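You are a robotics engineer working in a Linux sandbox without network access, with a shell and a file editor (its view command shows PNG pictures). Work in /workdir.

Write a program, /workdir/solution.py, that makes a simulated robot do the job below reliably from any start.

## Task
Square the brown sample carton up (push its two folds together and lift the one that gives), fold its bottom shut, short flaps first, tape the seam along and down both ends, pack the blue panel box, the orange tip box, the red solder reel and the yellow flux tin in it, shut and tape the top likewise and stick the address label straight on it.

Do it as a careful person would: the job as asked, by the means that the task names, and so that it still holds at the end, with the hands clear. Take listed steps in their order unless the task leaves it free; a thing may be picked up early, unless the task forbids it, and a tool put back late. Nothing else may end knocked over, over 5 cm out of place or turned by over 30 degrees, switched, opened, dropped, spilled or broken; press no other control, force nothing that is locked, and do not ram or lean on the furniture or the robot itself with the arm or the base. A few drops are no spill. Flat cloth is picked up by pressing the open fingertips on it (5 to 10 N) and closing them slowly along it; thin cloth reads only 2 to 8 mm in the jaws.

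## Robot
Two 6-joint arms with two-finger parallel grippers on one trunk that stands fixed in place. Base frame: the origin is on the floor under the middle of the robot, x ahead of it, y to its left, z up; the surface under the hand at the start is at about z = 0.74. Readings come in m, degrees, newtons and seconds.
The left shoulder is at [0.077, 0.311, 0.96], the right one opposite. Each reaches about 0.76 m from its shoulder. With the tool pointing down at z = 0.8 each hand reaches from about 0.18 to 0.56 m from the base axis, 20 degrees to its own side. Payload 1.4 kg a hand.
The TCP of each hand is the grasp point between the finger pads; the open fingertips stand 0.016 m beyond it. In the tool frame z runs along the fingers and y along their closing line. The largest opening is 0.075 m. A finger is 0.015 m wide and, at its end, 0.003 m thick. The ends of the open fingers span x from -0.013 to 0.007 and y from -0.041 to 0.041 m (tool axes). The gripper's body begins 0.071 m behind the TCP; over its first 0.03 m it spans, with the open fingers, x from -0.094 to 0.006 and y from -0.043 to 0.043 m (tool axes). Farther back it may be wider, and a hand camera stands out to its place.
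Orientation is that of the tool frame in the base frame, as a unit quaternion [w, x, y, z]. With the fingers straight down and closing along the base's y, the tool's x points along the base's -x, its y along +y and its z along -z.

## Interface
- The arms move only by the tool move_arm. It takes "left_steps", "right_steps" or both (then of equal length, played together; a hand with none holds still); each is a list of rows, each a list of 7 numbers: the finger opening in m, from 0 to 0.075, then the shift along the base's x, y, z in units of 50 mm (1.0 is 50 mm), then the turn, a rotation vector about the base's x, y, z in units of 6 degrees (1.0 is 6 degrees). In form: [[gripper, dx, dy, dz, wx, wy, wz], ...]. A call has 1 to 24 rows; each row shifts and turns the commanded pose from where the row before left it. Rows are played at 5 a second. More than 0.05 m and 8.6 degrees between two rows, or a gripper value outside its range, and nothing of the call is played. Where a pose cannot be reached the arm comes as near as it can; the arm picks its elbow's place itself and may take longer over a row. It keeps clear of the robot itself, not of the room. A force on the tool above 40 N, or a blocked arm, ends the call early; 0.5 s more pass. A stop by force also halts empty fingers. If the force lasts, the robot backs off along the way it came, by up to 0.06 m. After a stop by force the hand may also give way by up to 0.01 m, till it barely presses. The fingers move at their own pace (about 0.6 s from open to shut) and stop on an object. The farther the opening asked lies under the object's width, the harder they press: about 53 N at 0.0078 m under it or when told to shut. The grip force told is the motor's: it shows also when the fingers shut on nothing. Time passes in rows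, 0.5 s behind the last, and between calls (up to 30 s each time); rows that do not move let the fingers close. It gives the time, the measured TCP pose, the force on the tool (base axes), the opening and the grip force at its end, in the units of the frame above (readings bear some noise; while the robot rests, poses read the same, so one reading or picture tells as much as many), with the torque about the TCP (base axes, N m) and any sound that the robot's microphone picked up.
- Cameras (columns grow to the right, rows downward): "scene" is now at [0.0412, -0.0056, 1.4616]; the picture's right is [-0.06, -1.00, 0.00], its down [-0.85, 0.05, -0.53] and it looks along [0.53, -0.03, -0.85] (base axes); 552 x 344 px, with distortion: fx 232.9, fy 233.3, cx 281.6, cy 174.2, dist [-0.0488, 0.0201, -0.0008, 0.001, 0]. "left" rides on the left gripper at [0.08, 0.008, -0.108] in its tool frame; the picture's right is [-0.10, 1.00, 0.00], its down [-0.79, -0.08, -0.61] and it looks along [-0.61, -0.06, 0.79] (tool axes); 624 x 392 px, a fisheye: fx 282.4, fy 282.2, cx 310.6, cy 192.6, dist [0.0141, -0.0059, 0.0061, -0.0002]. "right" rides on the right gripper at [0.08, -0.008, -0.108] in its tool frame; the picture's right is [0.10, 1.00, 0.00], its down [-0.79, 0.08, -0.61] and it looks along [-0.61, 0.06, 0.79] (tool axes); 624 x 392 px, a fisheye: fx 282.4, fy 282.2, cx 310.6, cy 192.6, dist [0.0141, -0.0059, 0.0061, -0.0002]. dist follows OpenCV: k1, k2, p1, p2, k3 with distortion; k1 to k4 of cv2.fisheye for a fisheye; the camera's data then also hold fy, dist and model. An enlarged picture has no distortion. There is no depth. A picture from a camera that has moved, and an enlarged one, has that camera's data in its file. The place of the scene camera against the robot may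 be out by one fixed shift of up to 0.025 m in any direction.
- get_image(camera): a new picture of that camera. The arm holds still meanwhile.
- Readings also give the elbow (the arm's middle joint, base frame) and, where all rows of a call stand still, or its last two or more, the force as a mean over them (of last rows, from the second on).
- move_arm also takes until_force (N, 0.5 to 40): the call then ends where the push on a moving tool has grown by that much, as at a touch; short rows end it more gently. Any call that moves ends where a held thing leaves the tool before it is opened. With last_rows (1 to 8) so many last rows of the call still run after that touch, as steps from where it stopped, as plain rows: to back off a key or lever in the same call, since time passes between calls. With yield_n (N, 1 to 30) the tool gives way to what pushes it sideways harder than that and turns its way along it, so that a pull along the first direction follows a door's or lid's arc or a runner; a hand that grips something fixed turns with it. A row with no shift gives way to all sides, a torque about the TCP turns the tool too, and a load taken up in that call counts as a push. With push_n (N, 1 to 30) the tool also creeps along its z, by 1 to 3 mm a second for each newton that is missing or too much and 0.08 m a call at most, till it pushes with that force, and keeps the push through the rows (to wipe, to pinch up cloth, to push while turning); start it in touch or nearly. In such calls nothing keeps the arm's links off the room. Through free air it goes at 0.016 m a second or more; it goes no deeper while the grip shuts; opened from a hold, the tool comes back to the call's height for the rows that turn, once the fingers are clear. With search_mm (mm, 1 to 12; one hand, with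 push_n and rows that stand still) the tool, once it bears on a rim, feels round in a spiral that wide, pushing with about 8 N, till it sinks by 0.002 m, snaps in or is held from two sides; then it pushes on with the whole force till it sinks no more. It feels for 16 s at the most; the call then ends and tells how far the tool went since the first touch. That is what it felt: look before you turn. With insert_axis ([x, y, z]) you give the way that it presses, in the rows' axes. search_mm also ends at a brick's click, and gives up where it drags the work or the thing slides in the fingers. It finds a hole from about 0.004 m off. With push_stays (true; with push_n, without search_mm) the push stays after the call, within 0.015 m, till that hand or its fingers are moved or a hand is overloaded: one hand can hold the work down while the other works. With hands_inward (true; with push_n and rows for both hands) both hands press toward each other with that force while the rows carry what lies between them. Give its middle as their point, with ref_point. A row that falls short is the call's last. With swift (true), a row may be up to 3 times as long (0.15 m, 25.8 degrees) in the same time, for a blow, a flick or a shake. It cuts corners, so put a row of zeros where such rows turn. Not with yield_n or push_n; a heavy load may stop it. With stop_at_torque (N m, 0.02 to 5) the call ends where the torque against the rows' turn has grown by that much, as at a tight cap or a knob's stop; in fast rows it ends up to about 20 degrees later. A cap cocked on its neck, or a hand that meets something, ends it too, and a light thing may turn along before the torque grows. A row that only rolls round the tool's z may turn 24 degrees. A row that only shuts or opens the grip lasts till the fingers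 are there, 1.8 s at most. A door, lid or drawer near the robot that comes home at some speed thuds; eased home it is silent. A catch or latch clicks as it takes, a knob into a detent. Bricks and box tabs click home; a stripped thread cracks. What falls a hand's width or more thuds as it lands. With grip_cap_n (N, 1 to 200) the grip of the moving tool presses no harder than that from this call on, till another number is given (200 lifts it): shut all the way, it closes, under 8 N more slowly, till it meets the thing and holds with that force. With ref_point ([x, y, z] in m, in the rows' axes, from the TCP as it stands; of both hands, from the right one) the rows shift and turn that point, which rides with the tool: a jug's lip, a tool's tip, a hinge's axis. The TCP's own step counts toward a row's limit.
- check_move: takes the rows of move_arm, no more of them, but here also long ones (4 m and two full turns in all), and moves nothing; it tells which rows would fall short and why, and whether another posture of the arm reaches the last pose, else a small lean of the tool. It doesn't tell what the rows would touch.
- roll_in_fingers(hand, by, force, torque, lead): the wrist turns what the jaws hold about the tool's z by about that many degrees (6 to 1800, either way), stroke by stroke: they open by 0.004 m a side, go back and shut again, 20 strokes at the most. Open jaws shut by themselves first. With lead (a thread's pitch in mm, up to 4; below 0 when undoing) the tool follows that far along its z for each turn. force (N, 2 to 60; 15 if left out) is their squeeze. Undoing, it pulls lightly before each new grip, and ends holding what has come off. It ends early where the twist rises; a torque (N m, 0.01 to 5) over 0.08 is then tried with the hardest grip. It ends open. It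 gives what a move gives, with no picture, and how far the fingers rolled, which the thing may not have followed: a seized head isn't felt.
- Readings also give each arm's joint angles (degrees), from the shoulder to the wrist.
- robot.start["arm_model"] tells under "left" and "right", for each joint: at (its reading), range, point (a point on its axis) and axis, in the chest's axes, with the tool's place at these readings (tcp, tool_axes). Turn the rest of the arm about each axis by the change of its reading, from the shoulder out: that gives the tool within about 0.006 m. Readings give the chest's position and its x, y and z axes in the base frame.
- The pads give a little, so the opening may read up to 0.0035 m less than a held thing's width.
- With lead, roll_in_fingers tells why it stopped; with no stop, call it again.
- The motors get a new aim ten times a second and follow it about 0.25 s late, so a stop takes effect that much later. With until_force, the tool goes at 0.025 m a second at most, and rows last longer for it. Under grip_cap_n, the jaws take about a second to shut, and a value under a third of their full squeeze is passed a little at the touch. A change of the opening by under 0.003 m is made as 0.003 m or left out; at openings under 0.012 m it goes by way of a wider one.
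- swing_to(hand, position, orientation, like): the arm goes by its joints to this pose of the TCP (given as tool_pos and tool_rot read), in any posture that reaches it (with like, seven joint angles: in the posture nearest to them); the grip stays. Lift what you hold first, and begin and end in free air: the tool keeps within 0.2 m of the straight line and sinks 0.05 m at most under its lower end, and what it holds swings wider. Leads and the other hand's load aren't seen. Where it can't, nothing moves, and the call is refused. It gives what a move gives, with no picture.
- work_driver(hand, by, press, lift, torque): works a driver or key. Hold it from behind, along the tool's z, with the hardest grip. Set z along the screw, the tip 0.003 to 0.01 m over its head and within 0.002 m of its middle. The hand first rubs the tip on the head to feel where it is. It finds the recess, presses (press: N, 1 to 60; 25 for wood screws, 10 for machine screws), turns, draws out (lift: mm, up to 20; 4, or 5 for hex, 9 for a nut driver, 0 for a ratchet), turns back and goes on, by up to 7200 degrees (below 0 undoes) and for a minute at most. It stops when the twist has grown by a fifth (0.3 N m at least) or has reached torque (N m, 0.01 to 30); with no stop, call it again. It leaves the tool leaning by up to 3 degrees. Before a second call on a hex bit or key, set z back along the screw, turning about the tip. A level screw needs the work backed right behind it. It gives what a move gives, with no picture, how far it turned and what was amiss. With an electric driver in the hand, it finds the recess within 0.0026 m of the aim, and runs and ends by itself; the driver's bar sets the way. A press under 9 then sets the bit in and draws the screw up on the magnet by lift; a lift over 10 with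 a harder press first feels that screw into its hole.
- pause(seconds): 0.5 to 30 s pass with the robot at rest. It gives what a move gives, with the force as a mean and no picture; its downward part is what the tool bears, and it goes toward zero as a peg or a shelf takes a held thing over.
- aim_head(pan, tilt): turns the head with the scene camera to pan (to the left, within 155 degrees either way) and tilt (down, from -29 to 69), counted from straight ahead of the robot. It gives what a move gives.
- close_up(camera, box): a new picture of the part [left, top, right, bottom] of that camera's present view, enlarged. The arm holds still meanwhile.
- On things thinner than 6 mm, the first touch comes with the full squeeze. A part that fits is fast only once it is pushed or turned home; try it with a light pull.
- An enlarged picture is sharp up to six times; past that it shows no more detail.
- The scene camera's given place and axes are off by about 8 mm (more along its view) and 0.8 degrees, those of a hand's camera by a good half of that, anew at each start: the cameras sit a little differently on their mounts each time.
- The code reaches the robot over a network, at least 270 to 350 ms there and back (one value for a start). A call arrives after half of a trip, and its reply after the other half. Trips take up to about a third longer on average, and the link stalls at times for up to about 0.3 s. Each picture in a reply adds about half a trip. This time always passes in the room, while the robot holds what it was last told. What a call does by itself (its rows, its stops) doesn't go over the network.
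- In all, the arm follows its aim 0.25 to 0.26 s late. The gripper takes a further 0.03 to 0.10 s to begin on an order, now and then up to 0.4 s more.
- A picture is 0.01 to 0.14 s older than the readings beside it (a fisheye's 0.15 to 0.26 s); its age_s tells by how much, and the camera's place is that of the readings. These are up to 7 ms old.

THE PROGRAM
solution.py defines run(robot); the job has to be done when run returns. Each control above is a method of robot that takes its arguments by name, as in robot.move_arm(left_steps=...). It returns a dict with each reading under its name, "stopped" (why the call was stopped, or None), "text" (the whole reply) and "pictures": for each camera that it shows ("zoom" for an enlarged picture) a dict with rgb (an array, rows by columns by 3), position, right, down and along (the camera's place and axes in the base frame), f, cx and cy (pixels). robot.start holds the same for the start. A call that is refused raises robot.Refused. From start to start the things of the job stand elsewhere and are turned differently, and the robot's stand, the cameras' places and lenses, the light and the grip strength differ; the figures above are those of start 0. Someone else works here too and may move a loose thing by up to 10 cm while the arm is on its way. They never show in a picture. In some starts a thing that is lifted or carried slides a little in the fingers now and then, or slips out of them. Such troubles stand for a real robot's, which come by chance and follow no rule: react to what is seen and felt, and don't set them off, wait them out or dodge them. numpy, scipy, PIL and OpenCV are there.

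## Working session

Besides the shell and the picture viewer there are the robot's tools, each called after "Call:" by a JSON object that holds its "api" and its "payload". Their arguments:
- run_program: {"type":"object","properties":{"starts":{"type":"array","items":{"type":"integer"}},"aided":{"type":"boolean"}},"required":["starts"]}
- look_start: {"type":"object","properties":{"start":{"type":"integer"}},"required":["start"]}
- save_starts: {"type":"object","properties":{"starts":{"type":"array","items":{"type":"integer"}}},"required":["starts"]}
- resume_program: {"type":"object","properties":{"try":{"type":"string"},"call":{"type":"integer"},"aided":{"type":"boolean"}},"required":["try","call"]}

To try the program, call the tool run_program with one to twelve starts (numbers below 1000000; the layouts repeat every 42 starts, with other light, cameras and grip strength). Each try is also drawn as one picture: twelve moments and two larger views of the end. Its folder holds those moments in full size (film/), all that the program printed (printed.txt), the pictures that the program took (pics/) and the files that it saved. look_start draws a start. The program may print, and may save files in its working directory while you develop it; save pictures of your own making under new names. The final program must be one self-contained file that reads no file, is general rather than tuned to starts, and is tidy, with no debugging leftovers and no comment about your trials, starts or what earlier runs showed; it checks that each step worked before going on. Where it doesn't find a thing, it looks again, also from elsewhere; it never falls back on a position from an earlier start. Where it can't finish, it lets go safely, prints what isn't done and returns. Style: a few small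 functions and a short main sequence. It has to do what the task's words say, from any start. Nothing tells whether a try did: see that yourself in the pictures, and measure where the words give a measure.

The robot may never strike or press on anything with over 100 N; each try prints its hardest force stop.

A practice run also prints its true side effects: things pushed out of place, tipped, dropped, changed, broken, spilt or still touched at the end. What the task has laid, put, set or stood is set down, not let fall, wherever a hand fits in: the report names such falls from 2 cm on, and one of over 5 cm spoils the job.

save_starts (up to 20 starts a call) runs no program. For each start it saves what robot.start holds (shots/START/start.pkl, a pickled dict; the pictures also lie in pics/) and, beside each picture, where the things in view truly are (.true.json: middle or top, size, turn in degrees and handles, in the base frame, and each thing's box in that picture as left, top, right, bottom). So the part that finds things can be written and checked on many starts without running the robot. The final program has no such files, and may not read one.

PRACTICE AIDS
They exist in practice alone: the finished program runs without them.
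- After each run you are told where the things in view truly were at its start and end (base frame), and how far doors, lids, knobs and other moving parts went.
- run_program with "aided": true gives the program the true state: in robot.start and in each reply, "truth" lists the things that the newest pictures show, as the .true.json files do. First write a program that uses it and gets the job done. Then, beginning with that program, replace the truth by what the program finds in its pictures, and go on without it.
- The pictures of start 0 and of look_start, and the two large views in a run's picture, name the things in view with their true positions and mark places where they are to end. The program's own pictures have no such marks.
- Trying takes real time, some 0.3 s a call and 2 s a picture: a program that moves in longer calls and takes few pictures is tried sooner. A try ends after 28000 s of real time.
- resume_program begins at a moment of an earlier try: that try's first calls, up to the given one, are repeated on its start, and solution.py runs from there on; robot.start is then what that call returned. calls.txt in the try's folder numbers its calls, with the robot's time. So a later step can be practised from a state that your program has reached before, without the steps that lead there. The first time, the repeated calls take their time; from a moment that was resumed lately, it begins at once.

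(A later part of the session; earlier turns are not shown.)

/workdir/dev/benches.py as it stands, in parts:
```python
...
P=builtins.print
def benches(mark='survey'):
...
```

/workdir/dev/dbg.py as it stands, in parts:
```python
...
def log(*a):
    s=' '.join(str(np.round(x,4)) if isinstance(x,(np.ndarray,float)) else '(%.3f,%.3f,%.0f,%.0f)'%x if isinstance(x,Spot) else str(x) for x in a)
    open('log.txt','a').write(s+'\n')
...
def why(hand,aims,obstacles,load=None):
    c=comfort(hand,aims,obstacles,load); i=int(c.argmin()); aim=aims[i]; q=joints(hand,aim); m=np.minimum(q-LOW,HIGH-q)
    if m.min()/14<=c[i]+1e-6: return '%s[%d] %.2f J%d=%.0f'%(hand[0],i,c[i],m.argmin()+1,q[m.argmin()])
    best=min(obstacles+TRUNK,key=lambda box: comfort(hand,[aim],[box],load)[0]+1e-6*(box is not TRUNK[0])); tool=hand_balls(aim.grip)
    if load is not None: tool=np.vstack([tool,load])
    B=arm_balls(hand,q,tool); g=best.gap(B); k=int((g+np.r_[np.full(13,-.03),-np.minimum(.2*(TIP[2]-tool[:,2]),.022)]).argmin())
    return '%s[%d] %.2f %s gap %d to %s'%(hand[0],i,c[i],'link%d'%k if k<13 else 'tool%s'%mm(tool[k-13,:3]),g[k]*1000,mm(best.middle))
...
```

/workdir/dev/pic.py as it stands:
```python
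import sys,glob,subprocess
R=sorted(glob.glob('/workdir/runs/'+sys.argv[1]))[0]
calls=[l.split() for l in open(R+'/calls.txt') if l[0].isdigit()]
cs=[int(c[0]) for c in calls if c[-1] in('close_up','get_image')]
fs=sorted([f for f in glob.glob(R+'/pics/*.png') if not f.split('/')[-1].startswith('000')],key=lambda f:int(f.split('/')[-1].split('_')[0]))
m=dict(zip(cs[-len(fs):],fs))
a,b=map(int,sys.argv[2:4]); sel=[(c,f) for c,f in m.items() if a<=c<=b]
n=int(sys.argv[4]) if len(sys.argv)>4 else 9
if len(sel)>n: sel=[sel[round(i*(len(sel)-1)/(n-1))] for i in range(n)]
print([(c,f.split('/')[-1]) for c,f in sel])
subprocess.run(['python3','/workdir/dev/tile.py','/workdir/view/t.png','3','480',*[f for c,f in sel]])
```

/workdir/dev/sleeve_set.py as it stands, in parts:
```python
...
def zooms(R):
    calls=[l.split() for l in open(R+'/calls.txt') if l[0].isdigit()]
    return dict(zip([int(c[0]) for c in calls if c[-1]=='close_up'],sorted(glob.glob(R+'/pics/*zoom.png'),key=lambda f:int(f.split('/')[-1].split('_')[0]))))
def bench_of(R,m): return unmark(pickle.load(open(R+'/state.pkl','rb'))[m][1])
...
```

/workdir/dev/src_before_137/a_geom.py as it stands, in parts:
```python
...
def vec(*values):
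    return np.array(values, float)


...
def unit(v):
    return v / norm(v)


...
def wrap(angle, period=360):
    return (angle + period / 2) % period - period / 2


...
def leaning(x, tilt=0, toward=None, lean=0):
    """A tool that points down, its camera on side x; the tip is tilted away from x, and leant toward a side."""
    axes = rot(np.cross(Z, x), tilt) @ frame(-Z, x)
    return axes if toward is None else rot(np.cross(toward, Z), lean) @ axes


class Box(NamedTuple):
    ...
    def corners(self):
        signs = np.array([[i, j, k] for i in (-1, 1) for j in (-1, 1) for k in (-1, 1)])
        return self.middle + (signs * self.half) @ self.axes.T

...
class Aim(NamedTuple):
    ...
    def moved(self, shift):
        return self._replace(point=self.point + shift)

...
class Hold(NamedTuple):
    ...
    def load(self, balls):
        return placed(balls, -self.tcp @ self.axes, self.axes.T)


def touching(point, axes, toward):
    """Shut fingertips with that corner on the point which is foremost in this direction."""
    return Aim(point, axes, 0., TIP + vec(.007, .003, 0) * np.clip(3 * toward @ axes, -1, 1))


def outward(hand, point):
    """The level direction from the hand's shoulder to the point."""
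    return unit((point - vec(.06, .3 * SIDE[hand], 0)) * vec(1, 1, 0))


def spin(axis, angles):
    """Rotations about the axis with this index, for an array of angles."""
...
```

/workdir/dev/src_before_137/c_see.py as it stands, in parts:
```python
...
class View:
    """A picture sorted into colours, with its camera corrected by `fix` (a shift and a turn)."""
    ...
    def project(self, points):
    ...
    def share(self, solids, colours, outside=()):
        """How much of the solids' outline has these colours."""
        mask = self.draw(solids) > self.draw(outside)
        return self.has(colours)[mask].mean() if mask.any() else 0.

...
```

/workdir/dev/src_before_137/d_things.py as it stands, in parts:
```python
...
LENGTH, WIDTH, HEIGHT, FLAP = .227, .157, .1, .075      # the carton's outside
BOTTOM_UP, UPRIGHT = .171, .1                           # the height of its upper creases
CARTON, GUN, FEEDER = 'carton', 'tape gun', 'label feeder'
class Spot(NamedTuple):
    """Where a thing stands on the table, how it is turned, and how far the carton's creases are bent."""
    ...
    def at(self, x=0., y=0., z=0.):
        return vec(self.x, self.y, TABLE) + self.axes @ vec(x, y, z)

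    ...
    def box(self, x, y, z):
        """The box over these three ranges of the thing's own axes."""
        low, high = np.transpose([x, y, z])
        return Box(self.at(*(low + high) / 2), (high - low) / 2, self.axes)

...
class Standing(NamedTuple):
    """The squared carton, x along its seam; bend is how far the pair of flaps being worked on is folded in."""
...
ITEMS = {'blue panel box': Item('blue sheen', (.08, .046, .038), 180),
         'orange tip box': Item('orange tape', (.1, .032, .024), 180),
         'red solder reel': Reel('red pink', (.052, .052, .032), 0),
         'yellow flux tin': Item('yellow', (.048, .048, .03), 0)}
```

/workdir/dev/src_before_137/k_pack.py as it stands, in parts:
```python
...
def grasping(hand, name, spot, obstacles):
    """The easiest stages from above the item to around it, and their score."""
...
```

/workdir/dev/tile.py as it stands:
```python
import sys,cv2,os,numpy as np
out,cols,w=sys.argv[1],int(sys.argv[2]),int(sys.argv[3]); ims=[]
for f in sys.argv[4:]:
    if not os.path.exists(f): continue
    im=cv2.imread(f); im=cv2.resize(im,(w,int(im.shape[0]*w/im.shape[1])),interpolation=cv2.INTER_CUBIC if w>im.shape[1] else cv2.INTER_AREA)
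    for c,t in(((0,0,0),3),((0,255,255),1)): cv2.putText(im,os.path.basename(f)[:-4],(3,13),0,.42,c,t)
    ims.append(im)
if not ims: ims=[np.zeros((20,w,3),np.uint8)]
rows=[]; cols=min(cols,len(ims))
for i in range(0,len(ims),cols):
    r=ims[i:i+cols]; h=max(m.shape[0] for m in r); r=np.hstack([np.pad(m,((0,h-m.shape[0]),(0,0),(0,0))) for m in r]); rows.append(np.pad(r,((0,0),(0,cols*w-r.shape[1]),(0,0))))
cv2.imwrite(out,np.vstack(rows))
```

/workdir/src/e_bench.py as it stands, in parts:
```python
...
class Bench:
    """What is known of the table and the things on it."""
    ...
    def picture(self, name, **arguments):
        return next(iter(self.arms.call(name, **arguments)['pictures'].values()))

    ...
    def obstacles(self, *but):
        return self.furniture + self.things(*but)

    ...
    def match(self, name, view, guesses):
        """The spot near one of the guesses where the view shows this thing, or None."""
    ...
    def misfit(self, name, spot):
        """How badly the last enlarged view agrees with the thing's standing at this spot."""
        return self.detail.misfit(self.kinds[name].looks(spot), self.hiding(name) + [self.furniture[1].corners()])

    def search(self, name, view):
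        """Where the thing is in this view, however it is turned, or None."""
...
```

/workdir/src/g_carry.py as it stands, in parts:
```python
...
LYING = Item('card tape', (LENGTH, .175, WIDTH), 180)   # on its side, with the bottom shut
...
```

```bash
cd /workdir; cat dev/benches.py | head -40; cat > dev/o_drag.py <<'E'
exec(open('/workdir/dev/benches.py').read())
for R,sp in (('runs/140_start45',Spot(.726,.275,-16)),('runs/140_start43',Spot(.754,.229,-16))):
    b=bench_of(R,'over'); name='blue panel box'; b.spots[name]=sp; kind=ITEMS[name]
    P(R,'board',b.furniture[1].middle,'grasp',grasping('left',name,sp,b.obstacles(name))[1])
    shift=-.07*outward('left',sp.at()); press=6
    for back in (.005,-.02):
      top=vec(0,0,kind.size[2])-back*unit(shift)@sp.axes
      def way(hand, lean, turn):
        out = outward(hand, sp.at())
        aim = touching(sp.at(*top), leaning(spin(2, turn) @ -out, 0, out, lean), -Z)
        return [aim.moved(.05 * Z), aim.moved(.012 * Z), aim,aim.moved(shift)]
      for lean in (42,48,54,60,66,74):
        P(back,lean,' | '.join(why('left',way('left',lean,t),b.obstacles(name))[5:30] for t in (0,45,-45,80,-80)))
E
python3 dev/o_drag.py; python3 dev/pic.py 140_start45 460 480 4
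```

```text
exec(open('/workdir/dev/sleeve_set.py').read())
import builtins
P=builtins.print
def benches(mark='survey'):
    out={}
    for R in sorted(glob.glob('/workdir/runs/1[1-9]*_start*')):
        n=int(R.split('start')[1])
        try:
            if mark in pickle.load(open(R+'/state.pkl','rb')): out[n]=R
        except Exception: pass
    for n,R in sorted(out.items()):
        b=bench_of(R,mark); b.kinds[GUN]=Gun(); yield n,b
def resurvey(b,R):
    """the new board for a bench of an older run"""
    view=View(load(sorted(glob.glob(R+'/pics/03[01]_scene.png'))[0]),b.tables['scene'],b.fix)
    b.wide=lambda:view; f=b.find; b.find=lambda n:None; Bench.survey(b); del b.wide,b.find; return b
def show(b,R,calls,guess,name=CARTON,cols=3,w=500):
    Zs=zooms(R); ims=[]; Bench.match=_match
    for n,g in zip(calls,guess):
        b.detail=v=View(load(Zs[n]),b.tables['scene'],b.fix); s=b.match(name,v,[g]); P(n,s and np.round(s,3),s and round(b.misfit(name,s),3),round(b.misfit(name,g),3))
        im=v.picture['rgb'][...,::-1].copy(); im[v.draw(b.hiding(name))>0]//=2
        for c,S in b.kinds[name].looks(s or g):
            for q in S: cv2.polylines(im,[cv2.convexHull(np.clip(v.project(q),-1e4,1e4).astype(np.int32))],True,(0,255,0),1)
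        ims.append(cv2.resize(im,(w,w*5//8),interpolation=cv2.INTER_AREA))
    ims+=[ims[0]*0]*(-len(ims)%cols); cv2.imwrite('/workdir/view/t.png',np.vstack([np.hstack(ims[i:i+cols]) for i in range(0,len(ims),cols)]))
runs/140_start45 board [0.8886 0.0092 0.8584] grasp -0.1899439205863413
0.005 42 -0.16 J3=14 | -0.16 J3=14 | -0.16 J3=14 | 1.00 link0 gap 54 to [  0 | 1.00 link0 gap 54 to [  0
0.005 48 -0.09 tool[  91    0 -122 | 1.00 link0 gap 55 to [  0 | 0.79 tool[  91    0 -122] | 1.00 link0 gap 61 to [  0 | 1.00 link0 gap 61 to [  0
0.005 54 -0.17 tool[  91    0 -122 | 1.00 link0 gap 62 to [  0 | 0.53 tool[  91    0 -122] | 1.00 link0 gap 64 to [  0 | 1.00 link0 gap 64 to [  0
0.005 60 -0.19 tool[  91    0 -122 | 1.00 link0 gap 66 to [  0 | 0.43 tool[  91    0 -122] | 0.75 link11 gap 21 to [42 | 1.00 link0 gap 65 to [  0
0.005 66 -0.14 tool[  91    0 -122 | 0.99 link11 gap 29 to [42 | 0.38 tool[  91    0 -122] | 0.21 link11 gap 2 to [429 | 0.64 link11 gap 17 to [42
0.005 74 -0.80 tool[  91    0 -122 | 0.19 tool[  91    0 -122] | 0.19 tool[  91    0 -122] | -0.53 link11 gap -21 to [ | 0.17 link11 gap 1 to [429
-0.02 42 -0.26 tool[  91    0 -122 | 1.00 link0 gap 58 to [  0 | 0.59 tool[  91    0 -122] | 1.00 link0 gap 65 to [  0 | 1.00 link0 gap 65 to [  0
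-0.02 48 -0.82 tool[  91    0 -122 | 1.00 link0 gap 67 to [  0 | -0.01 tool[  91    0 -122 | 1.00 link0 gap 70 to [  0 | 1.00 link0 gap 70 to [  0
-0.02 54 -0.82 tool[  91    0 -122 | 1.00 link0 gap 71 to [  0 | -0.43 tool[  91    0 -122 | 1.00 link0 gap 72 to [  0 | 1.00 link0 gap 72 to [  0
-0.02 60 -0.82 tool[  91    0 -122 | 0.92 tool[  47    0 -130] | -0.53 tool[  91    0 -122 | 0.64 link11 gap 17 to [42 | 0.67 tool[  91    0 -122]
-0.02 66 -0.82 tool[  91    0 -122 | 0.50 tool[  23    0 -133] | -0.58 tool[  91    0 -122 | 0.09 link11 gap 1 to [429 | 0.22 tool[  91    0 -122]
-0.02 74 -0.80 tool[  91    0 -122 | 0.12 link11 gap 3 to [429 | -0.55 tool[  91    0 -122 | -0.74 link11 gap -21 to [ | -0.03 link11 gap 0 to [42
runs/140_start43 board [0.933  0.0041 0.8584] grasp -0.2499439205863413
0.005 42 -0.16 J3=14 | -0.16 J3=14 | -0.16 J3=14 | -0.16 J3=14 | -0.16 J3=14
0.005 48 -0.16 J3=14 | -0.16 J3=14 | -0.16 J3=14 | 1.00 link0 gap 44 to [  0 | 1.00 link0 gap 44 to [  0
0.005 54 0.12 tool[  91    0 -122] | 1.00 link0 gap 47 to [  0 | -0.13 tool[  91    0 -122 | 1.00 link0 gap 52 to [  0 | 1.00 link0 gap 52 to [  0
0.005 60 0.12 tool[  91    0 -122] | 1.00 link0 gap 54 to [  0 | -0.24 tool[  91    0 -122 | 0.65 link11 gap 17 to [47 | 0.96 tool[  91    0 -122]
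0.005 66 0.05 tool[  91    0 -122] | 0.89 link11 gap 26 to [47 | -0.28 tool[  91    0 -122 | 0.16 link11 gap 1 to [479 | 0.56 tool[  91    0 -122]
0.005 74 -0.80 tool[  91    0 -122 | 0.19 tool[  91    0 -122] | -1.04 tool[  91    0 -122 | -0.62 link11 gap -21 to [ | 0.21 tool[  23    0 -133]
-0.02 42 -0.16 J3=14 | -0.16 J3=14 | -0.16 J3=14 | 1.00 link0 gap 50 to [  0 | 1.00 link0 gap 49 to [  0
-0.02 48 0.03 tool[  91    0 -122] | 1.00 link0 gap 52 to [  0 | -0.12 tool[  91    0 -122 | 1.00 link0 gap 58 to [  0 | 1.00 link0 gap 58 to [  0
-0.02 54 0.02 tool[  91    0 -122] | 1.00 link0 gap 60 to [  0 | -0.70 tool[  91    0 -122 | 0.75 tool[-12  25 -88] ga | 0.85 tool[  91    0 -122]
-0.02 60 0.02 tool[  91    0 -122] | 0.99 tool[-12  25 -88] ga | -1.19 tool[  91    0 -122 | 0.35 tool[ -44    0 -110] | 0.29 tool[  91    0 -122]
-0.02 66 0.02 tool[  91    0 -122] | 0.72 tool[-12  25 -88] ga | -1.24 tool[  91    0 -122 | -0.15 tool[ -44    0 -110 | -0.26 tool[  91    0 -122
-0.02 74 -0.80 tool[  91    0 -122 | 0.14 link11 gap 3 to [479 | -1.20 tool[  91    0 -122 | -0.77 link11 gap -21 to [ | -0.63 tool[  91    0 -122
[(460, '510_zoom.png'), (466, '516_zoom.png'), (472, '522_zoom.png'), (479, '530_zoom.png')]
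```

View /workdir/view/t.png

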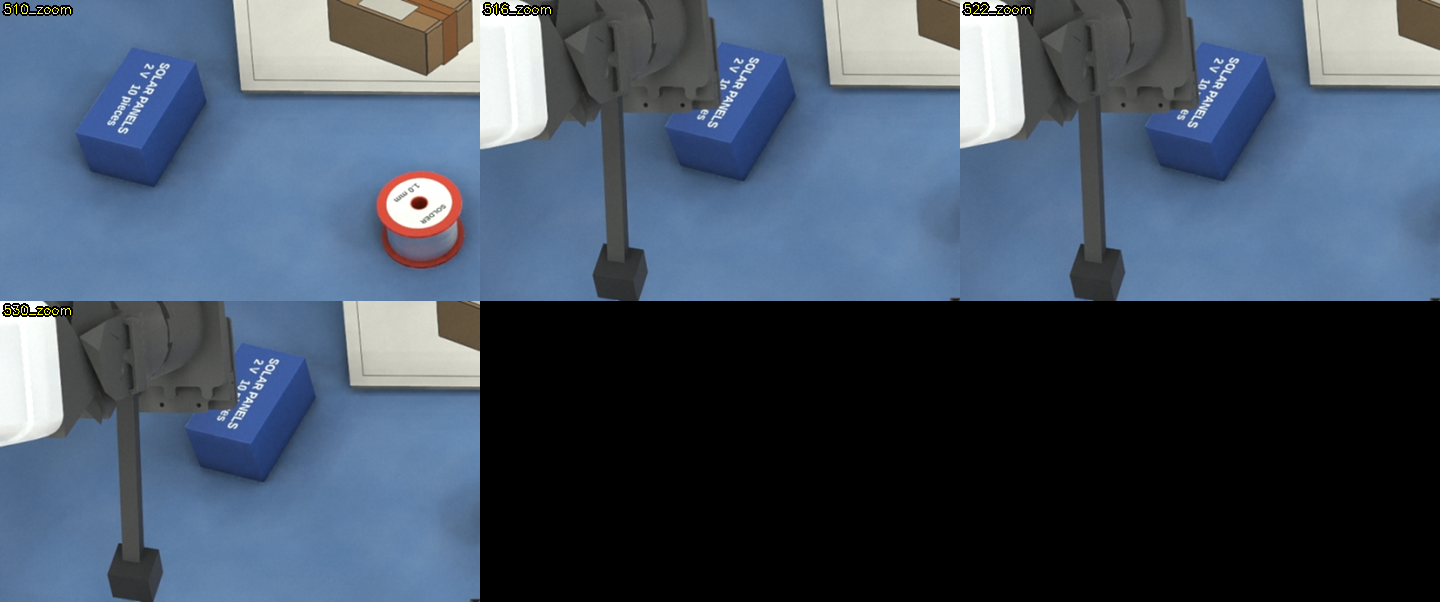

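```bash
cd /workdir; cat > dev/o_drag.py <<'E'
exec(open('/workdir/dev/benches.py').read())
for R,sp in (('runs/140_start45',Spot(.726,.275,-16)),('runs/140_start43',Spot(.754,.229,-16))):
    b=bench_of(R,'over'); name='blue panel box'; b.spots[name]=sp; kind=ITEMS[name]
    P({k:np.round(v,3) for k,v in b.spots.items()})
    for back in (0,-.025):
      def way(hand, lean, turn):
        out = outward(hand, sp.at())
        aim = touching(sp.at(back,0,.038), leaning(spin(2, turn) @ -out, 0, out, lean), -Z)
        return [aim.moved(.05 * Z), aim.moved(.012 * Z), aim]
      for lean in (42,48,54,60):
        P(back,lean,' | '.join(why('left',way('left',lean,t),b.obstacles(name))[5:] for t in (0,20)))
E
python3 dev/o_drag.py; cat dev/ed.py; sed -n 1,60p runs/140_start19/log.txt | sed -E 's/ +/ /g' | cut -c1-150 | awk '/^== stand/,0'
```

```text
{'carton': array([  0.384,  -0.023, -87.667,   2.   ]), 'label feeder': array([  0.429,   0.339, -89.583,   0.   ]), 'blue panel box': array([  0.726,   0.275, -16.   ,   0.   ]), 'orange tip box': array([   0.686,   -0.366, -112.5  ,    0.   ]), 'red solder reel': array([  0.641,   0.087, -90.   ,   0.   ]), 'yellow flux tin': array([  0.595,  -0.424, -90.   ,   0.   ]), 'tape gun': array([ 0.329, -0.475, 40.661,  0.   ])}
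0 42 -0.16 J3=14 | -0.16 J3=14
0 48 1.00 link0 gap 55 to [  0   0 800] | 1.00 link0 gap 55 to [  0   0 800]
0 54 1.00 link0 gap 63 to [  0   0 800] | 1.00 link0 gap 63 to [  0   0 800]
0 60 0.70 tool[  91    0 -122] gap 14 to [626   0 640] | 0.90 tool[  91    0 -122] gap 19 to [626   0 640]
-0.025 42 1.00 link0 gap 57 to [  0   0 800] | 1.00 link0 gap 57 to [  0   0 800]
-0.025 48 1.00 link0 gap 66 to [  0   0 800] | 1.00 link0 gap 67 to [  0   0 800]
-0.025 54 1.00 link0 gap 72 to [  0   0 800] | 1.00 link0 gap 72 to [  0   0 800]
-0.025 60 0.70 tool[  91    0 -122] gap 14 to [626   0 640] | 0.90 tool[  91    0 -122] gap 19 to [626   0 640]
{'carton': array([  0.421,  -0.032, -83.667,   2.5  ]), 'label feeder': array([  0.479,   0.331, -90.   ,   0.   ]), 'blue panel box': array([  0.754,   0.229, -16.   ,   0.   ]), 'orange tip box': array([   0.599,   -0.435, -137.   ,    0.   ]), 'red solder reel': array([  0.614,   0.305, -90.   ,   0.   ]), 'yellow flux tin': array([  0.443,  -0.396, -90.   ,   0.   ]), 'tape gun': array([ 0.531, -0.319, 73.185,  0.   ])}
0 42 -0.16 J3=14 | -0.16 J3=14
0 48 -0.16 J3=14 | -0.16 J3=14
0 54 0.88 tool[  91    0 -122] gap 18 to [614 305 756] | 1.00 link0 gap 47 to [  0   0 800]
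0 60 0.68 tool[  91    0 -122] gap 13 to [614 305 756] | 0.90 tool[  91    0 -122] gap 19 to [673   0 640]
-0.025 42 -0.16 J3=14 | -0.16 J3=14
-0.025 48 0.87 tool[  91    0 -122] gap 18 to [479 331 778] | 1.00 link0 gap 51 to [  0   0 800]
-0.025 54 0.79 tool[  91    0 -122] gap 16 to [479 331 778] | 1.00 link0 gap 60 to [  0   0 800]
-0.025 60 0.64 tool[  91    0 -122] gap 12 to [614 305 756] | 0.90 tool[  91    0 -122] gap 19 to [673   0 640]
import os; os.chdir('/workdir')
def sub(f,a,b):
    f=[x for x in __import__('glob').glob('src/%s_*.py'%f)+[f] if os.path.exists(x)][0]
    s=open(f).read(); assert s.count(a)==1,(f,a,s.count(a)); open(f,'w').write(s.replace(a,b))
def cut(f,a,z,b):
    """replace from a up to (not including) z; z=None: to the end"""
    f=[x for x in __import__('glob').glob('src/%s_*.py'%f)+[f] if os.path.exists(x)][0]
    s=open(f).read(); assert s.count(a)==1,(f,a,s.count(a)); i=s.index(a); j=len(s) if z is None else s.index(z,i+1); open(f,'w').write(s[:i]+b+s[j:])
== stand call 136 t=297
#137 t=297 find carton (0.399,-0.018,-88,88) m0.02 err 4,-3,0 tilt 90 bbf=1 btf=0 bw=91 fbf=0 lbf=0 lw=88 rbf=0 rw=88
 shear -1.1
#140 t=306 find carton (0.399,-0.018,-88,88) m0.02 err 4,-3,0 tilt 90 bbf=1 bw=91 fbf=0 lbf=0 ltf=1 lw=88 rbf=0 rtf=0 rw=88
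#186 t=378 find carton (0.398,-0.091,-88,95) m0.06 err 4,0,-1 tilt 90 bbf=-1 bw=94 fbf=0 lbf=24 ltf=1 lw=85 rbf=36 rtf=0 rw=85
== short call 187 t=378
#190 t=391 find carton (0.430,-0.223,-122,-1) m0.02 err 3,-3,-2 tilt 90 bbf=-2 btf=1 bw=92 fbf=0 lbf=24 lw=87 rbf=68 rtf=0 rw=87
 moved carton 194 1.889
 low comfort pinched 0.19
 no match carton
#195 t=399 find carton (0.394,-0.338,-154,-35) m0.09 err 29,-10,-28 tilt 89 bbf=-1 btf=0 bw=92 fbf=0 lbf=24 lw=87 rbf=82 rtf=0 rw=87
 moved carton 177 1.547
#198 t=409 find carton (0.376,-0.292,-182,-60) m0.11 err 33,27,82 tilt 89 bbf=-2 btf=1 bw=96 lbf=24 ltf=1 lw=83 rbf=39 rtf=1 rw=83
 moved carton 99 0.396
#201 t=415 find carton (0.337,-0.306,-267,4) m0.07 err 3,-2,0 tilt 90 bbf=-1 bw=95 fbf=0 lbf=24 ltf=1 lw=84 rbf=39 rtf=1 rw=84
 moved carton 189 0.218
fold_long
 fold(bench, 0, plan)
 ~~~~^^^^^^^^^^^^^^^^
 File "solution.py", line 1452, in fold
 bring(bench, yaw, .018 if bench.spots[CARTON].bend > -15 else .08)
 ~~~~~^^^^^^^^^^^^^^^^^^^^^^^^^^^^^^^^^^^^^^^^^^^^^^^^^^^^^^^^^^^^^
 File "solution.py", line 1413, in bring
 carry(bench, plan)
 ~~~~~^^^^^^^^^^^^^
 File "solution.py", line 1277, in carry
 near, *path, off, above = bench.approach(CARTON, lambda spot: plan(spot)[0])
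 ~~~~~~~~~~~~~~^^^^^^^^^^^^^^^^^^^^^^^^^^^^^^^^^^^^
 File "solution.py", line 1041, in approach
 raise Trouble('the %s does not stay in one place' % name)
<run_path>.Trouble: the carton does not stay in one place

real 499 sim 415 calls 201
```

```bash
cd /workdir; python3 dev/pic.py 140_start19 141 186 12
```

```text
[(144, '174_zoom.png'), (145, '175_zoom.png'), (147, '177_zoom.png'), (151, '181_zoom.png'), (153, '183_zoom.png'), (155, '185_zoom.png'), (157, '188_zoom.png'), (159, '190_zoom.png'), (162, '193_zoom.png'), (164, '195_zoom.png'), (168, '199_zoom.png'), (186, '219_zoom.png')]
```

View /workdir/view/t.png

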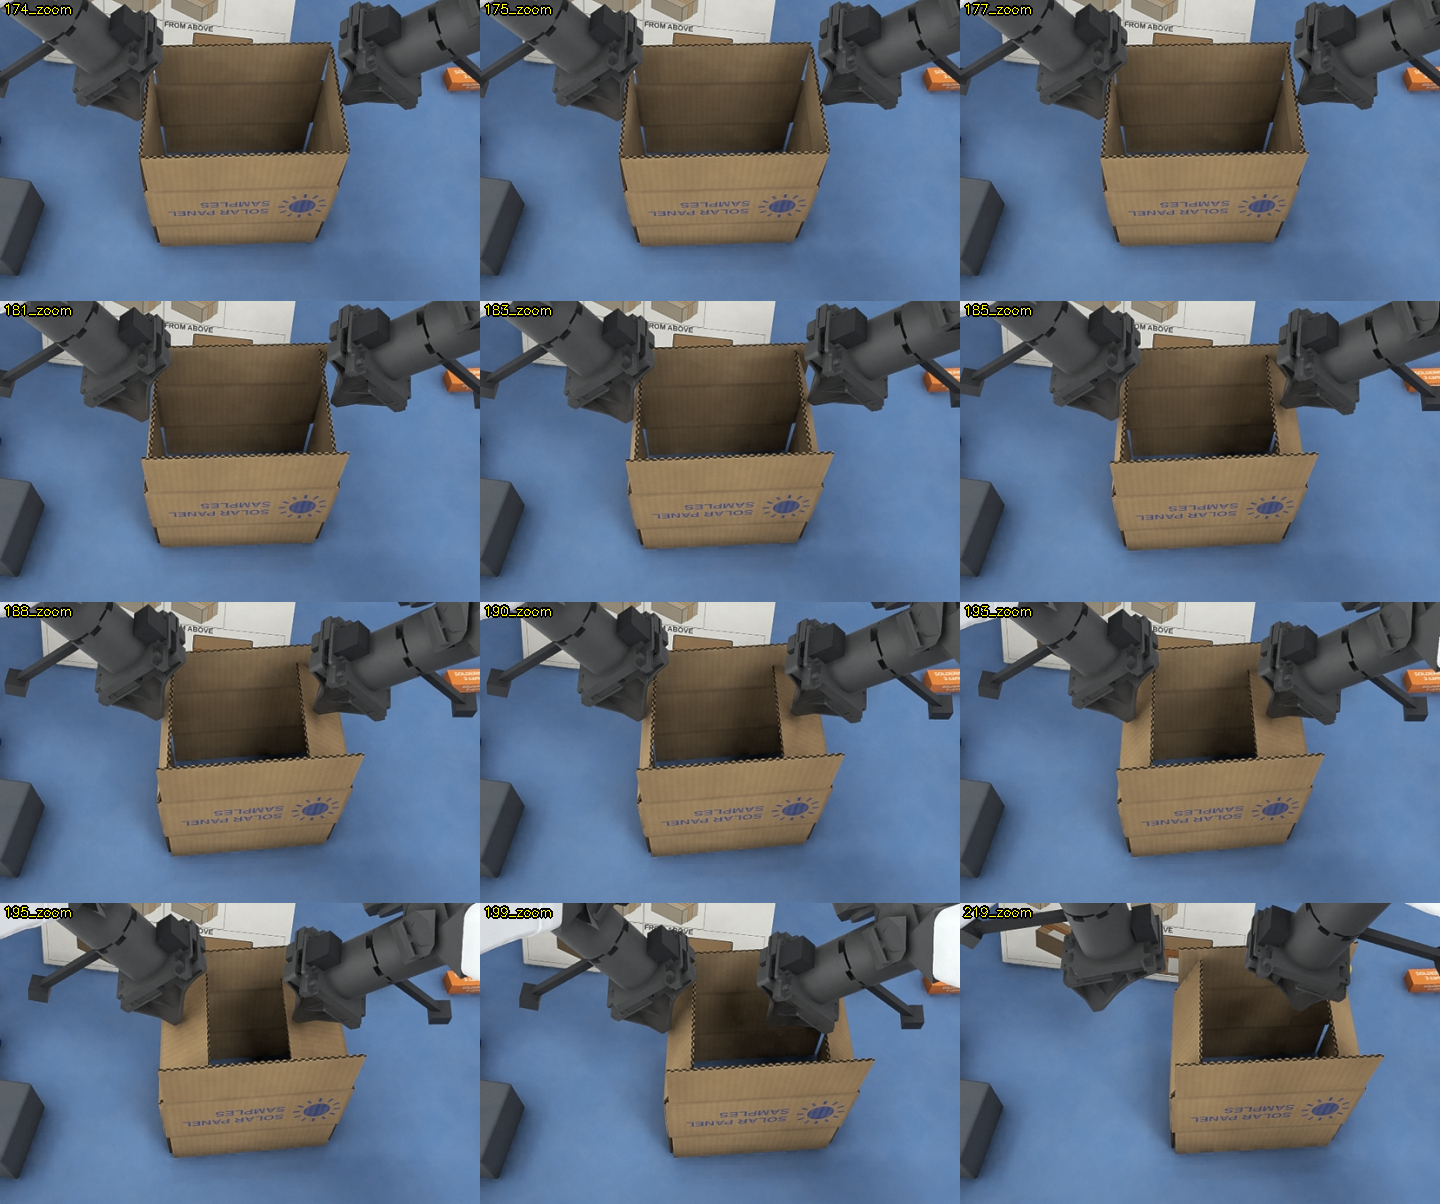

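```bash
cd /workdir; for R in runs/1[34][02]_start*; do echo -n "${R#runs/}: "; grep -B1 -E '^== short' $R/log.txt | grep find | sed -E 's/.*\(([-.0-9,]*)\) (m[.0-9]*).*/\1 \2/' | tr '\n' '|'; echo; done; cat > dev/o_tip.py <<'E'
exec(open('/workdir/dev/benches.py').read())
import re
for R in sorted(glob.glob('runs/1[34][02]_start*')):
    L=open(R+'/log.txt').read()
    if '== tape ' not in L: continue
    b=bench_of(R,'tape'); Zs=zooms(R); Bench.match=_match
    for l in L.split('== tape ')[1].split('== over')[0].split('\n'):
        m=re.match(r'#(\d+) .*find carton \((.*?)\) (m\S+).*tilt (\S+)',l)
        if m and m[2].endswith(',0') and abs(float(m[2].split(',')[2])+90)<60:
            g=Spot(*map(float,m[2].split(','))); b.detail=v=View(load(Zs[int(m[1])]),b.tables['scene'],b.fix); o=[]
            for kind,bend in ((LYING,0),(Standing(UPRIGHT,'short'),0),(Standing(BOTTOM_UP,'long'),90)):
                b.kinds[CARTON]=kind; b.spots[CARTON]=g._replace(bend=bend); s=b.search(CARTON,v)
                o.append('none' if s is None else '%.3f b%d'%(b.misfit(CARTON,s),s.bend))
            P(R[5:],m[1],m[3],'tilt',m[4],o,'%.2f'%v.share([g.box((-.1, .1), (.01, .075), (WIDTH, WIDTH)).corners()], 'card tape')); break
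E
python3 dev/o_tip.py; awk '/^== tape /,0' runs/140_start2/log.txt | sed -E 's/ +/ /g' | cut -c1-130 | head -12
```

```text
130_start2: 0.384,-0.002,-90,4 m0.06|
132_start10: 0.405,-0.014,-92,3 m0.01|0.393,-0.014,-87,2 m0.01|
132_start12: 0.386,-0.032,-98,16 m0.03|
132_start13: 0.394,-0.025,-91,4 m0.02|0.388,-0.011,-94,5 m0.02|
132_start14: 0.390,-0.038,-104,4 m0.02|0.395,-0.052,-91,6 m0.02|
132_start15: 0.381,-0.031,-88,16 m0.02|0.374,-0.019,-89,3 m0.01|
132_start16: 0.387,-0.035,-89,0 m0.02|
132_start17: 0.377,-0.024,-84,0 m0.01|0.371,-0.024,-90,0 m0.01|
132_start18: 0.387,-0.031,-86,2 m0.02|
132_start19: 0.395,-0.009,-82,1 m0.02|
132_start2: 0.383,-0.030,-81,5 m0.06|0.400,-0.005,-90,6 m0.03|
132_start6: 0.300,-0.010,-96,3 m0.08|0.391,-0.026,-91,4 m0.02|
132_start7: 0.382,-0.023,-99,4 m0.03|0.393,-0.028,-90,4 m0.02|
140_start12: 0.385,-0.037,-89,95 m0.03|0.399,-0.014,-89,5 m0.02|
140_start16: 0.390,-0.019,-96,0 m0.02|
140_start19: 0.398,-0.091,-88,95 m0.06|
140_start2: 0.388,-0.010,-93,4 m0.04|
140_start42: 0.379,-0.016,-107,3 m0.04|0.398,-0.027,-90,6 m0.02|
140_start43: 0.426,-0.024,-80,3 m0.01|
140_start45: 0.384,-0.027,-83,2 m0.03|
140_start46: 0.421,-0.030,-81,2 m0.01|0.414,-0.030,-91,3 m0.02|
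140_start47: 0.389,-0.007,-87,4 m0.02|0.397,-0.019,-92,4 m0.01|
140_start50: 0.342,-0.010,-100,12 m0.05|0.335,-0.026,-91,2 m0.01|
140_start51: 0.386,-0.035,-80,2 m0.03|0.386,-0.024,-89,3 m0.01|
140_start53: 0.424,-0.016,-96,4 m0.01|0.423,-0.014,-90,4 m0.01|
132_start10 473 m0.01 tilt 0 ['0.012 b0', '0.006 b4', '0.030 b95'] 0.73
132_start13 423 m0.09 tilt 17 ['0.086 b0', '0.089 b-2', '0.062 b29'] 0.77
132_start14 489 m0.04 tilt 0 ['0.040 b0', '0.011 b6', '0.042 b95'] 0.74
132_start15 457 m0.03 tilt 0 ['0.027 b0', '0.008 b5', '0.039 b95'] 0.73
132_start17 410 m0.01 tilt 0 ['0.012 b0', '0.014 b4', '0.040 b90'] 0.74
132_start18 580 m0.02 tilt 0 ['0.018 b0', '0.009 b5', '0.057 b-11'] 0.73
132_start2 551 m0.04 tilt 36 ['0.041 b0', '0.031 b0', '0.026 b44'] 0.89
132_start6 437 m0.13 tilt 24 ['0.129 b0', '0.095 b-6', '0.086 b17'] 0.82
132_start7 578 m0.03 tilt None ['0.033 b0', '0.010 b5', '0.038 b90'] 0.75
140_start12 846 m0.04 tilt 0 ['0.039 b0', '0.012 b6', '0.046 b95'] 0.75
140_start2 710 m0.06 tilt 91 ['0.057 b0', '0.041 b-2', '0.035 b33'] 0.91
140_start42 476 m0.04 tilt None ['0.043 b0', '0.011 b6', '0.044 b95'] 0.74
140_start43 516 m0.02 tilt 0 ['0.024 b0', '0.012 b5', '0.033 b95'] 0.74
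140_start45 410 m0.01 tilt 0 ['0.012 b0', '0.005 b4', '0.035 b95'] 0.74
140_start46 524 m0.03 tilt 0 ['0.027 b0', '0.012 b5', '0.081 b-11'] 0.74
140_start47 568 m0.02 tilt 0 ['0.022 b0', '0.006 b5', '0.090 b-11'] 0.74
140_start50 432 m0.01 tilt 0 ['0.014 b0', '0.011 b4', '0.045 b95'] 0.75
140_start51 450 m0.02 tilt 0 ['0.015 b0', '0.005 b4', '0.035 b95'] 0.75
140_start53 463 m0.02 tilt 0 ['0.020 b0', '0.006 b4', '0.028 b95'] 0.74
== tape call 685 t=1231
#688 t=1239 find carton (0.400,-0.024,-40,86) m0.04 err 1,1,0 tilt 90 bbf=90 bw=92 fbf=90 lbf=95 ltf=0 lw=87 rbf=90 rtf=0 rw=87
#696 t=1258 find carton (0.388,-0.020,-90,78) m0.03 err 0,-2,0 tilt 90 bbf=90 bw=92 fbf=90 lbf=95 ltf=0 lw=87 rbf=89 rtf=0 rw=87
#699 t=1264 find carton (0.388,-0.020,-90,76) m0.03 err 0,-2,0 tilt 90 bbf=90 bw=92 fbf=90 lbf=95 ltf=0 lw=87 rbf=89 rtf=0 rw=87
#710 t=1289 find carton (0.398,-0.113,-98,0) m0.06 err 129,-16,-4 tilt 91 bbf=90 btf=-1 bw=92 ftf=1 lbf=93 ltf=-1 lw=87 rtf=1 rw=8
#714 t=1301 find carton (0.404,-0.135,-100,0) m0.05 err 118,-27,2 tilt 90 btf=-1 fbf=90 ftf=1 lbf=93 ltf=-1 lw=87 rbf=89 rtf=0 rw=
 moved carton 26 0.254
#719 t=1317 find carton (0.398,-0.140,-99,0) m0.05 err 118,-26,3 tilt 88 btf=-1 bw=92 fbf=90 ftf=0 ltf=-1 lw=87 rbf=89 rtf=0 rw=87
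#728 t=1331 find carton (0.419,-0.164,-105,0) m0.05 err 114,-36,3 tilt 83 bbf=90 btf=-1 bw=92 fbf=90 ftf=0 ltf=-1 rbf=89 rtf=0 rw=
#734 t=1351 find carton (0.423,-0.165,-105,0) m0.04 err 114,-36,2 tilt 90 bbf=90 btf=-1 bw=92 fbf=90 ftf=0 ltf=-1 rbf=89 rtf=0 rw=
#742 t=1362 find carton (0.500,-0.183,-137,0) m0.06 err 84,-87,2 tilt 90 btf=-1 fbf=90 ftf=1 lbf=93 ltf=-1 lw=87 rtf=0 rw=87
#748 t=1379 find carton (0.498,-0.180,-136,0) m0.03 err 82,-85,3 tilt 90 btf=-1 fbf=90 ftf=1 lbf=93 ltf=-1 lw=87 rbf=89 rtf=0 rw=8
```

```bash
cd /workdir; cat > dev/o_tip.py <<'E'
exec(open('/workdir/dev/benches.py').read())
import re
ims=[]
for R in sorted(glob.glob('runs/1[234][025]_start*')):
    L=open(R+'/log.txt').read()
    if '== tape ' not in L: continue
    b=bench_of(R,'tape'); Zs=zooms(R); Bench.match=_match
    for l in L.split('== tape ')[1].split('== over')[0].split('\n'):
        m=re.match(r'#(\d+) .*find carton \((.*?)\) (m\S+).*tilt (\S+)',l)
        if m and m[2].endswith(',0') and abs(float(m[2].split(',')[2])+90)<60:
            g=Spot(*map(float,m[2].split(','))); b.detail=v=View(load(Zs[int(m[1])]),b.tables['scene'],b.fix); o=[]
            b.kinds[CARTON]=Standing(UPRIGHT,'short'); b.spots[CARTON]=g; s=b.search(CARTON,v)
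            s=s._replace(yaw=-90+wrap(s.yaw+90,180))
            A=g.box((-.1, .1), (.01, .075), (WIDTH, WIDTH)).corners(); B=s.box((-.1,.1),(-WIDTH/2,-WIDTH/2),(.025,.08)).corners()
            P(R[5:],m[1],m[3],'tilt',m[4],np.round(s,2),'top %.2f near %.2f'%(v.share([A], 'card tape'),v.share([B],'card tape')),'blue %.2f %.2f'%(v.share([A], 'blue table sheen'),v.share([B],'blue table sheen')))
            if m[4] not in('0','None') or len(ims)==0:
                im=v.picture['rgb'][...,::-1].copy()
                for q in (A,B): cv2.polylines(im,[cv2.convexHull(v.project(q).astype(np.int32))],True,(0,255,0),1)
                ims.append(cv2.resize(im,(480,300),interpolation=cv2.INTER_AREA))
            break
ims=ims[:9]; ims+=[ims[0]*0]*(-len(ims)%3); cv2.imwrite('view/t.png',np.vstack([np.hstack(ims[i:i+3]) for i in range(0,len(ims),3)]))
E
python3 dev/o_tip.py; sed -n 1,75p src/c_see.py
```

```text
125_start1 446 m0.02 tilt 0 [  0.42  -0.02 -84.67   6.  ] top 0.75 near 0.97 blue 0.07 0.01
125_start11 404 m0.02 tilt 0 [  0.42  -0.02 -94.33   5.  ] top 0.75 near 0.98 blue 0.06 0.00
125_start13 407 m0.03 tilt 0 [  0.38  -0.02 -89.17   5.  ] top 0.75 near 0.97 blue 0.07 0.00
125_start3 428 m0.01 tilt 0 [  0.38  -0.02 -89.5    4.5 ] top 0.73 near 0.98 blue 0.07 0.00
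125_start4 421 m0.03 tilt 0 [  0.41  -0.02 -86.83   5.  ] top 0.73 near 0.97 blue 0.07 0.01
125_start5 510 m0.04 tilt 0 [  0.38  -0.02 -87.83   5.  ] top 0.75 near 0.97 blue 0.07 0.01
125_start9 454 m0.01 tilt 0 [  0.38  -0.02 -90.83   4.  ] top 0.74 near 0.98 blue 0.08 0.00
132_start10 473 m0.01 tilt 0 [  0.38  -0.02 -89.83   4.5 ] top 0.73 near 0.98 blue 0.07 0.00
132_start13 423 m0.09 tilt 17 [  0.38  -0.06 -98.33  -2.5 ] top 0.77 near 0.97 blue 0.06 0.01
132_start14 489 m0.04 tilt 0 [  0.39  -0.06 -92.     6.  ] top 0.74 near 0.97 blue 0.06 0.00
132_start15 457 m0.03 tilt 0 [  0.36  -0.02 -92.     5.  ] top 0.73 near 0.98 blue 0.07 0.01
132_start17 410 m0.01 tilt 0 [  0.37  -0.02 -88.     4.  ] top 0.74 near 0.98 blue 0.08 0.00
132_start18 580 m0.02 tilt 0 [  0.32  -0.02 -89.83   5.  ] top 0.73 near 0.97 blue 0.07 0.00
132_start2 551 m0.04 tilt 36 [  0.29  -0.04 -95.     0.5 ] top 0.89 near 0.00 blue 0.03 0.00
132_start6 437 m0.13 tilt 24 [  0.28  -0.07 -84.17  -6.  ] top 0.82 near 0.97 blue 0.03 0.01
132_start7 578 m0.03 tilt None [  0.38  -0.02 -87.5    5.  ] top 0.75 near 0.97 blue 0.07 0.00
140_start12 846 m0.04 tilt 0 [  0.38  -0.02 -88.17   6.  ] top 0.75 near 0.98 blue 0.07 0.00
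140_start2 710 m0.06 tilt 91 [  0.39  -0.11 -97.67  -2.  ] top 0.91 near 0.70 blue 0.01 0.07
140_start42 476 m0.04 tilt None [  0.38  -0.02 -90.83   6.  ] top 0.74 near 0.98 blue 0.07 0.00
140_start43 516 m0.02 tilt 0 [  0.41  -0.02 -87.     5.  ] top 0.74 near 0.97 blue 0.06 0.00
140_start45 410 m0.01 tilt 0 [  0.38  -0.02 -89.67   4.5 ] top 0.74 near 0.98 blue 0.06 0.00
140_start46 524 m0.03 tilt 0 [  0.41  -0.02 -85.83   5.5 ] top 0.74 near 0.97 blue 0.07 0.00
140_start47 568 m0.02 tilt 0 [  0.36  -0.03 -82.33   5.  ] top 0.74 near 0.97 blue 0.07 0.00
140_start50 432 m0.01 tilt 0 [  0.33  -0.03 -90.67   4.5 ] top 0.75 near 0.98 blue 0.07 0.00
140_start51 450 m0.02 tilt 0 [  0.38  -0.02 -89.67   4.5 ] top 0.75 near 0.98 blue 0.06 0.00
140_start53 463 m0.02 tilt 0 [  0.42  -0.02 -93.17   4.5 ] top 0.74 near 0.98 blue 0.07 0.00


# ---------------------------------------------------------------- seeing

# log(red / green) and log(blue / green), counted from the table's
HUES = {'table': (0, 0), 'blue': (-.12, .25), 'sheen': (.14, .1), 'grey': (.23, -.25), 'card': (.45, -.59),
        'tape': (.62, -.83), 'orange': (.78, -.96), 'red': (1.1, -.36), 'pink': (.6, -.22), 'yellow': (.36, -1.3)}
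COLOURS = [*HUES, 'dark', 'white']
FINGERS = np.array([(x, s * y, z) for s in (1, -1) for x, y, z in
                    ((.007, .003, .016), (-.008, .003, .016), (.007, .023, -.05), (-.07, .023, -.05))])


def logs(picture):
    return np.log(cv2.GaussianBlur(picture['rgb'].astype(np.float32), (0, 0), .8) + 8)


def table_colour(picture):
    """The commonest bluish colour."""
    light = logs(picture)
    blueness = light[..., 2] - light[..., 0]
    return np.median(light[blueness > .75 * np.percentile(blueness, 93)], 0)


class View:
    """A picture sorted into colours, with its camera corrected by `fix` (a shift and a turn)."""

    def __init__(self, picture, table, fix=np.zeros(6)):
        self.picture = picture
        self.correct(fix)
        self.matrix = np.array([[picture['f'], 0, picture['cx']], [0, picture.get('fy', picture['f']), picture['cy']],
                                [0, 0, 1]])
        self.dist = vec(*picture.get('dist', np.zeros(5)))
        self.fisheye = picture.get('model') == 'fisheye'
        self.cover = 0.                                 # how many pixels speak for the last fit
        light = logs(picture) - table
        self.hue = light[..., (0, 2)] - light[..., 1:2]
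        self.colour = np.argmin([((self.hue - centre) ** 2).sum(-1) for centre in HUES.values()], 0)
        grey = self.colour == COLOURS.index('grey')
        self.colour[grey & (light[..., 1] < -.05)] = COLOURS.index('dark')
        self.colour[grey & (light[..., 1] > .3)] = COLOURS.index('white')

    def correct(self, fix):
        self.origin = self.picture['position'] + fix[:3]
        self.axes = cv2.Rodrigues(fix[3:])[0] @ np.column_stack([self.picture[k] for k in ('right', 'down', 'along')])

    def project(self, points):
        local = (points - self.origin) @ self.axes
        flat = local[..., :2] / np.maximum(local[..., 2:], .01)
        radius, k = np.linalg.norm(flat, axis=-1, keepdims=True) + 1e-9, self.dist
        if self.fisheye:
            flat = flat / radius * np.arctan(radius) * np.polyval([*k[::-1], 1], np.arctan(radius) ** 2)
        else:
            flat = flat * (1 + k[0] * radius ** 2 + k[1] * radius ** 4)
        return flat * np.diag(self.matrix)[:2] + self.matrix[:2, 2]

    def on_level(self, pixels, z):
        """Where the pixels' rays meet the height z."""
        undistort = cv2.fisheye.undistortPoints if self.fisheye else cv2.undistortPoints
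        flat = undistort(np.reshape(pixels, (-1, 1, 2)).astype(float), self.matrix, self.dist)[:, 0]
        rays = np.c_[flat, np.ones(len(flat))] @ self.axes.T
        return self.origin + rays * (z - self.origin[2]) / rays[:, 2:]

    def has(self, colours):
        return np.isin(self.colour, [COLOURS.index(name) for name in colours.split()])

    def draw(self, solids):
        """The mask of convex solids, each given by its corners."""
        mask = np.zeros(self.colour.shape, np.uint8)
        for corners in solids:
            pixels = np.clip(self.project(corners) * 16, -1e6, 1e6).astype(np.int32)
            cv2.fillConvexPoly(mask, cv2.convexHull(pixels), 1, shift=4)
        return mask

    def share(self, solids, colours, outside=()):
        """How much of the solids' outline has these colours."""
```

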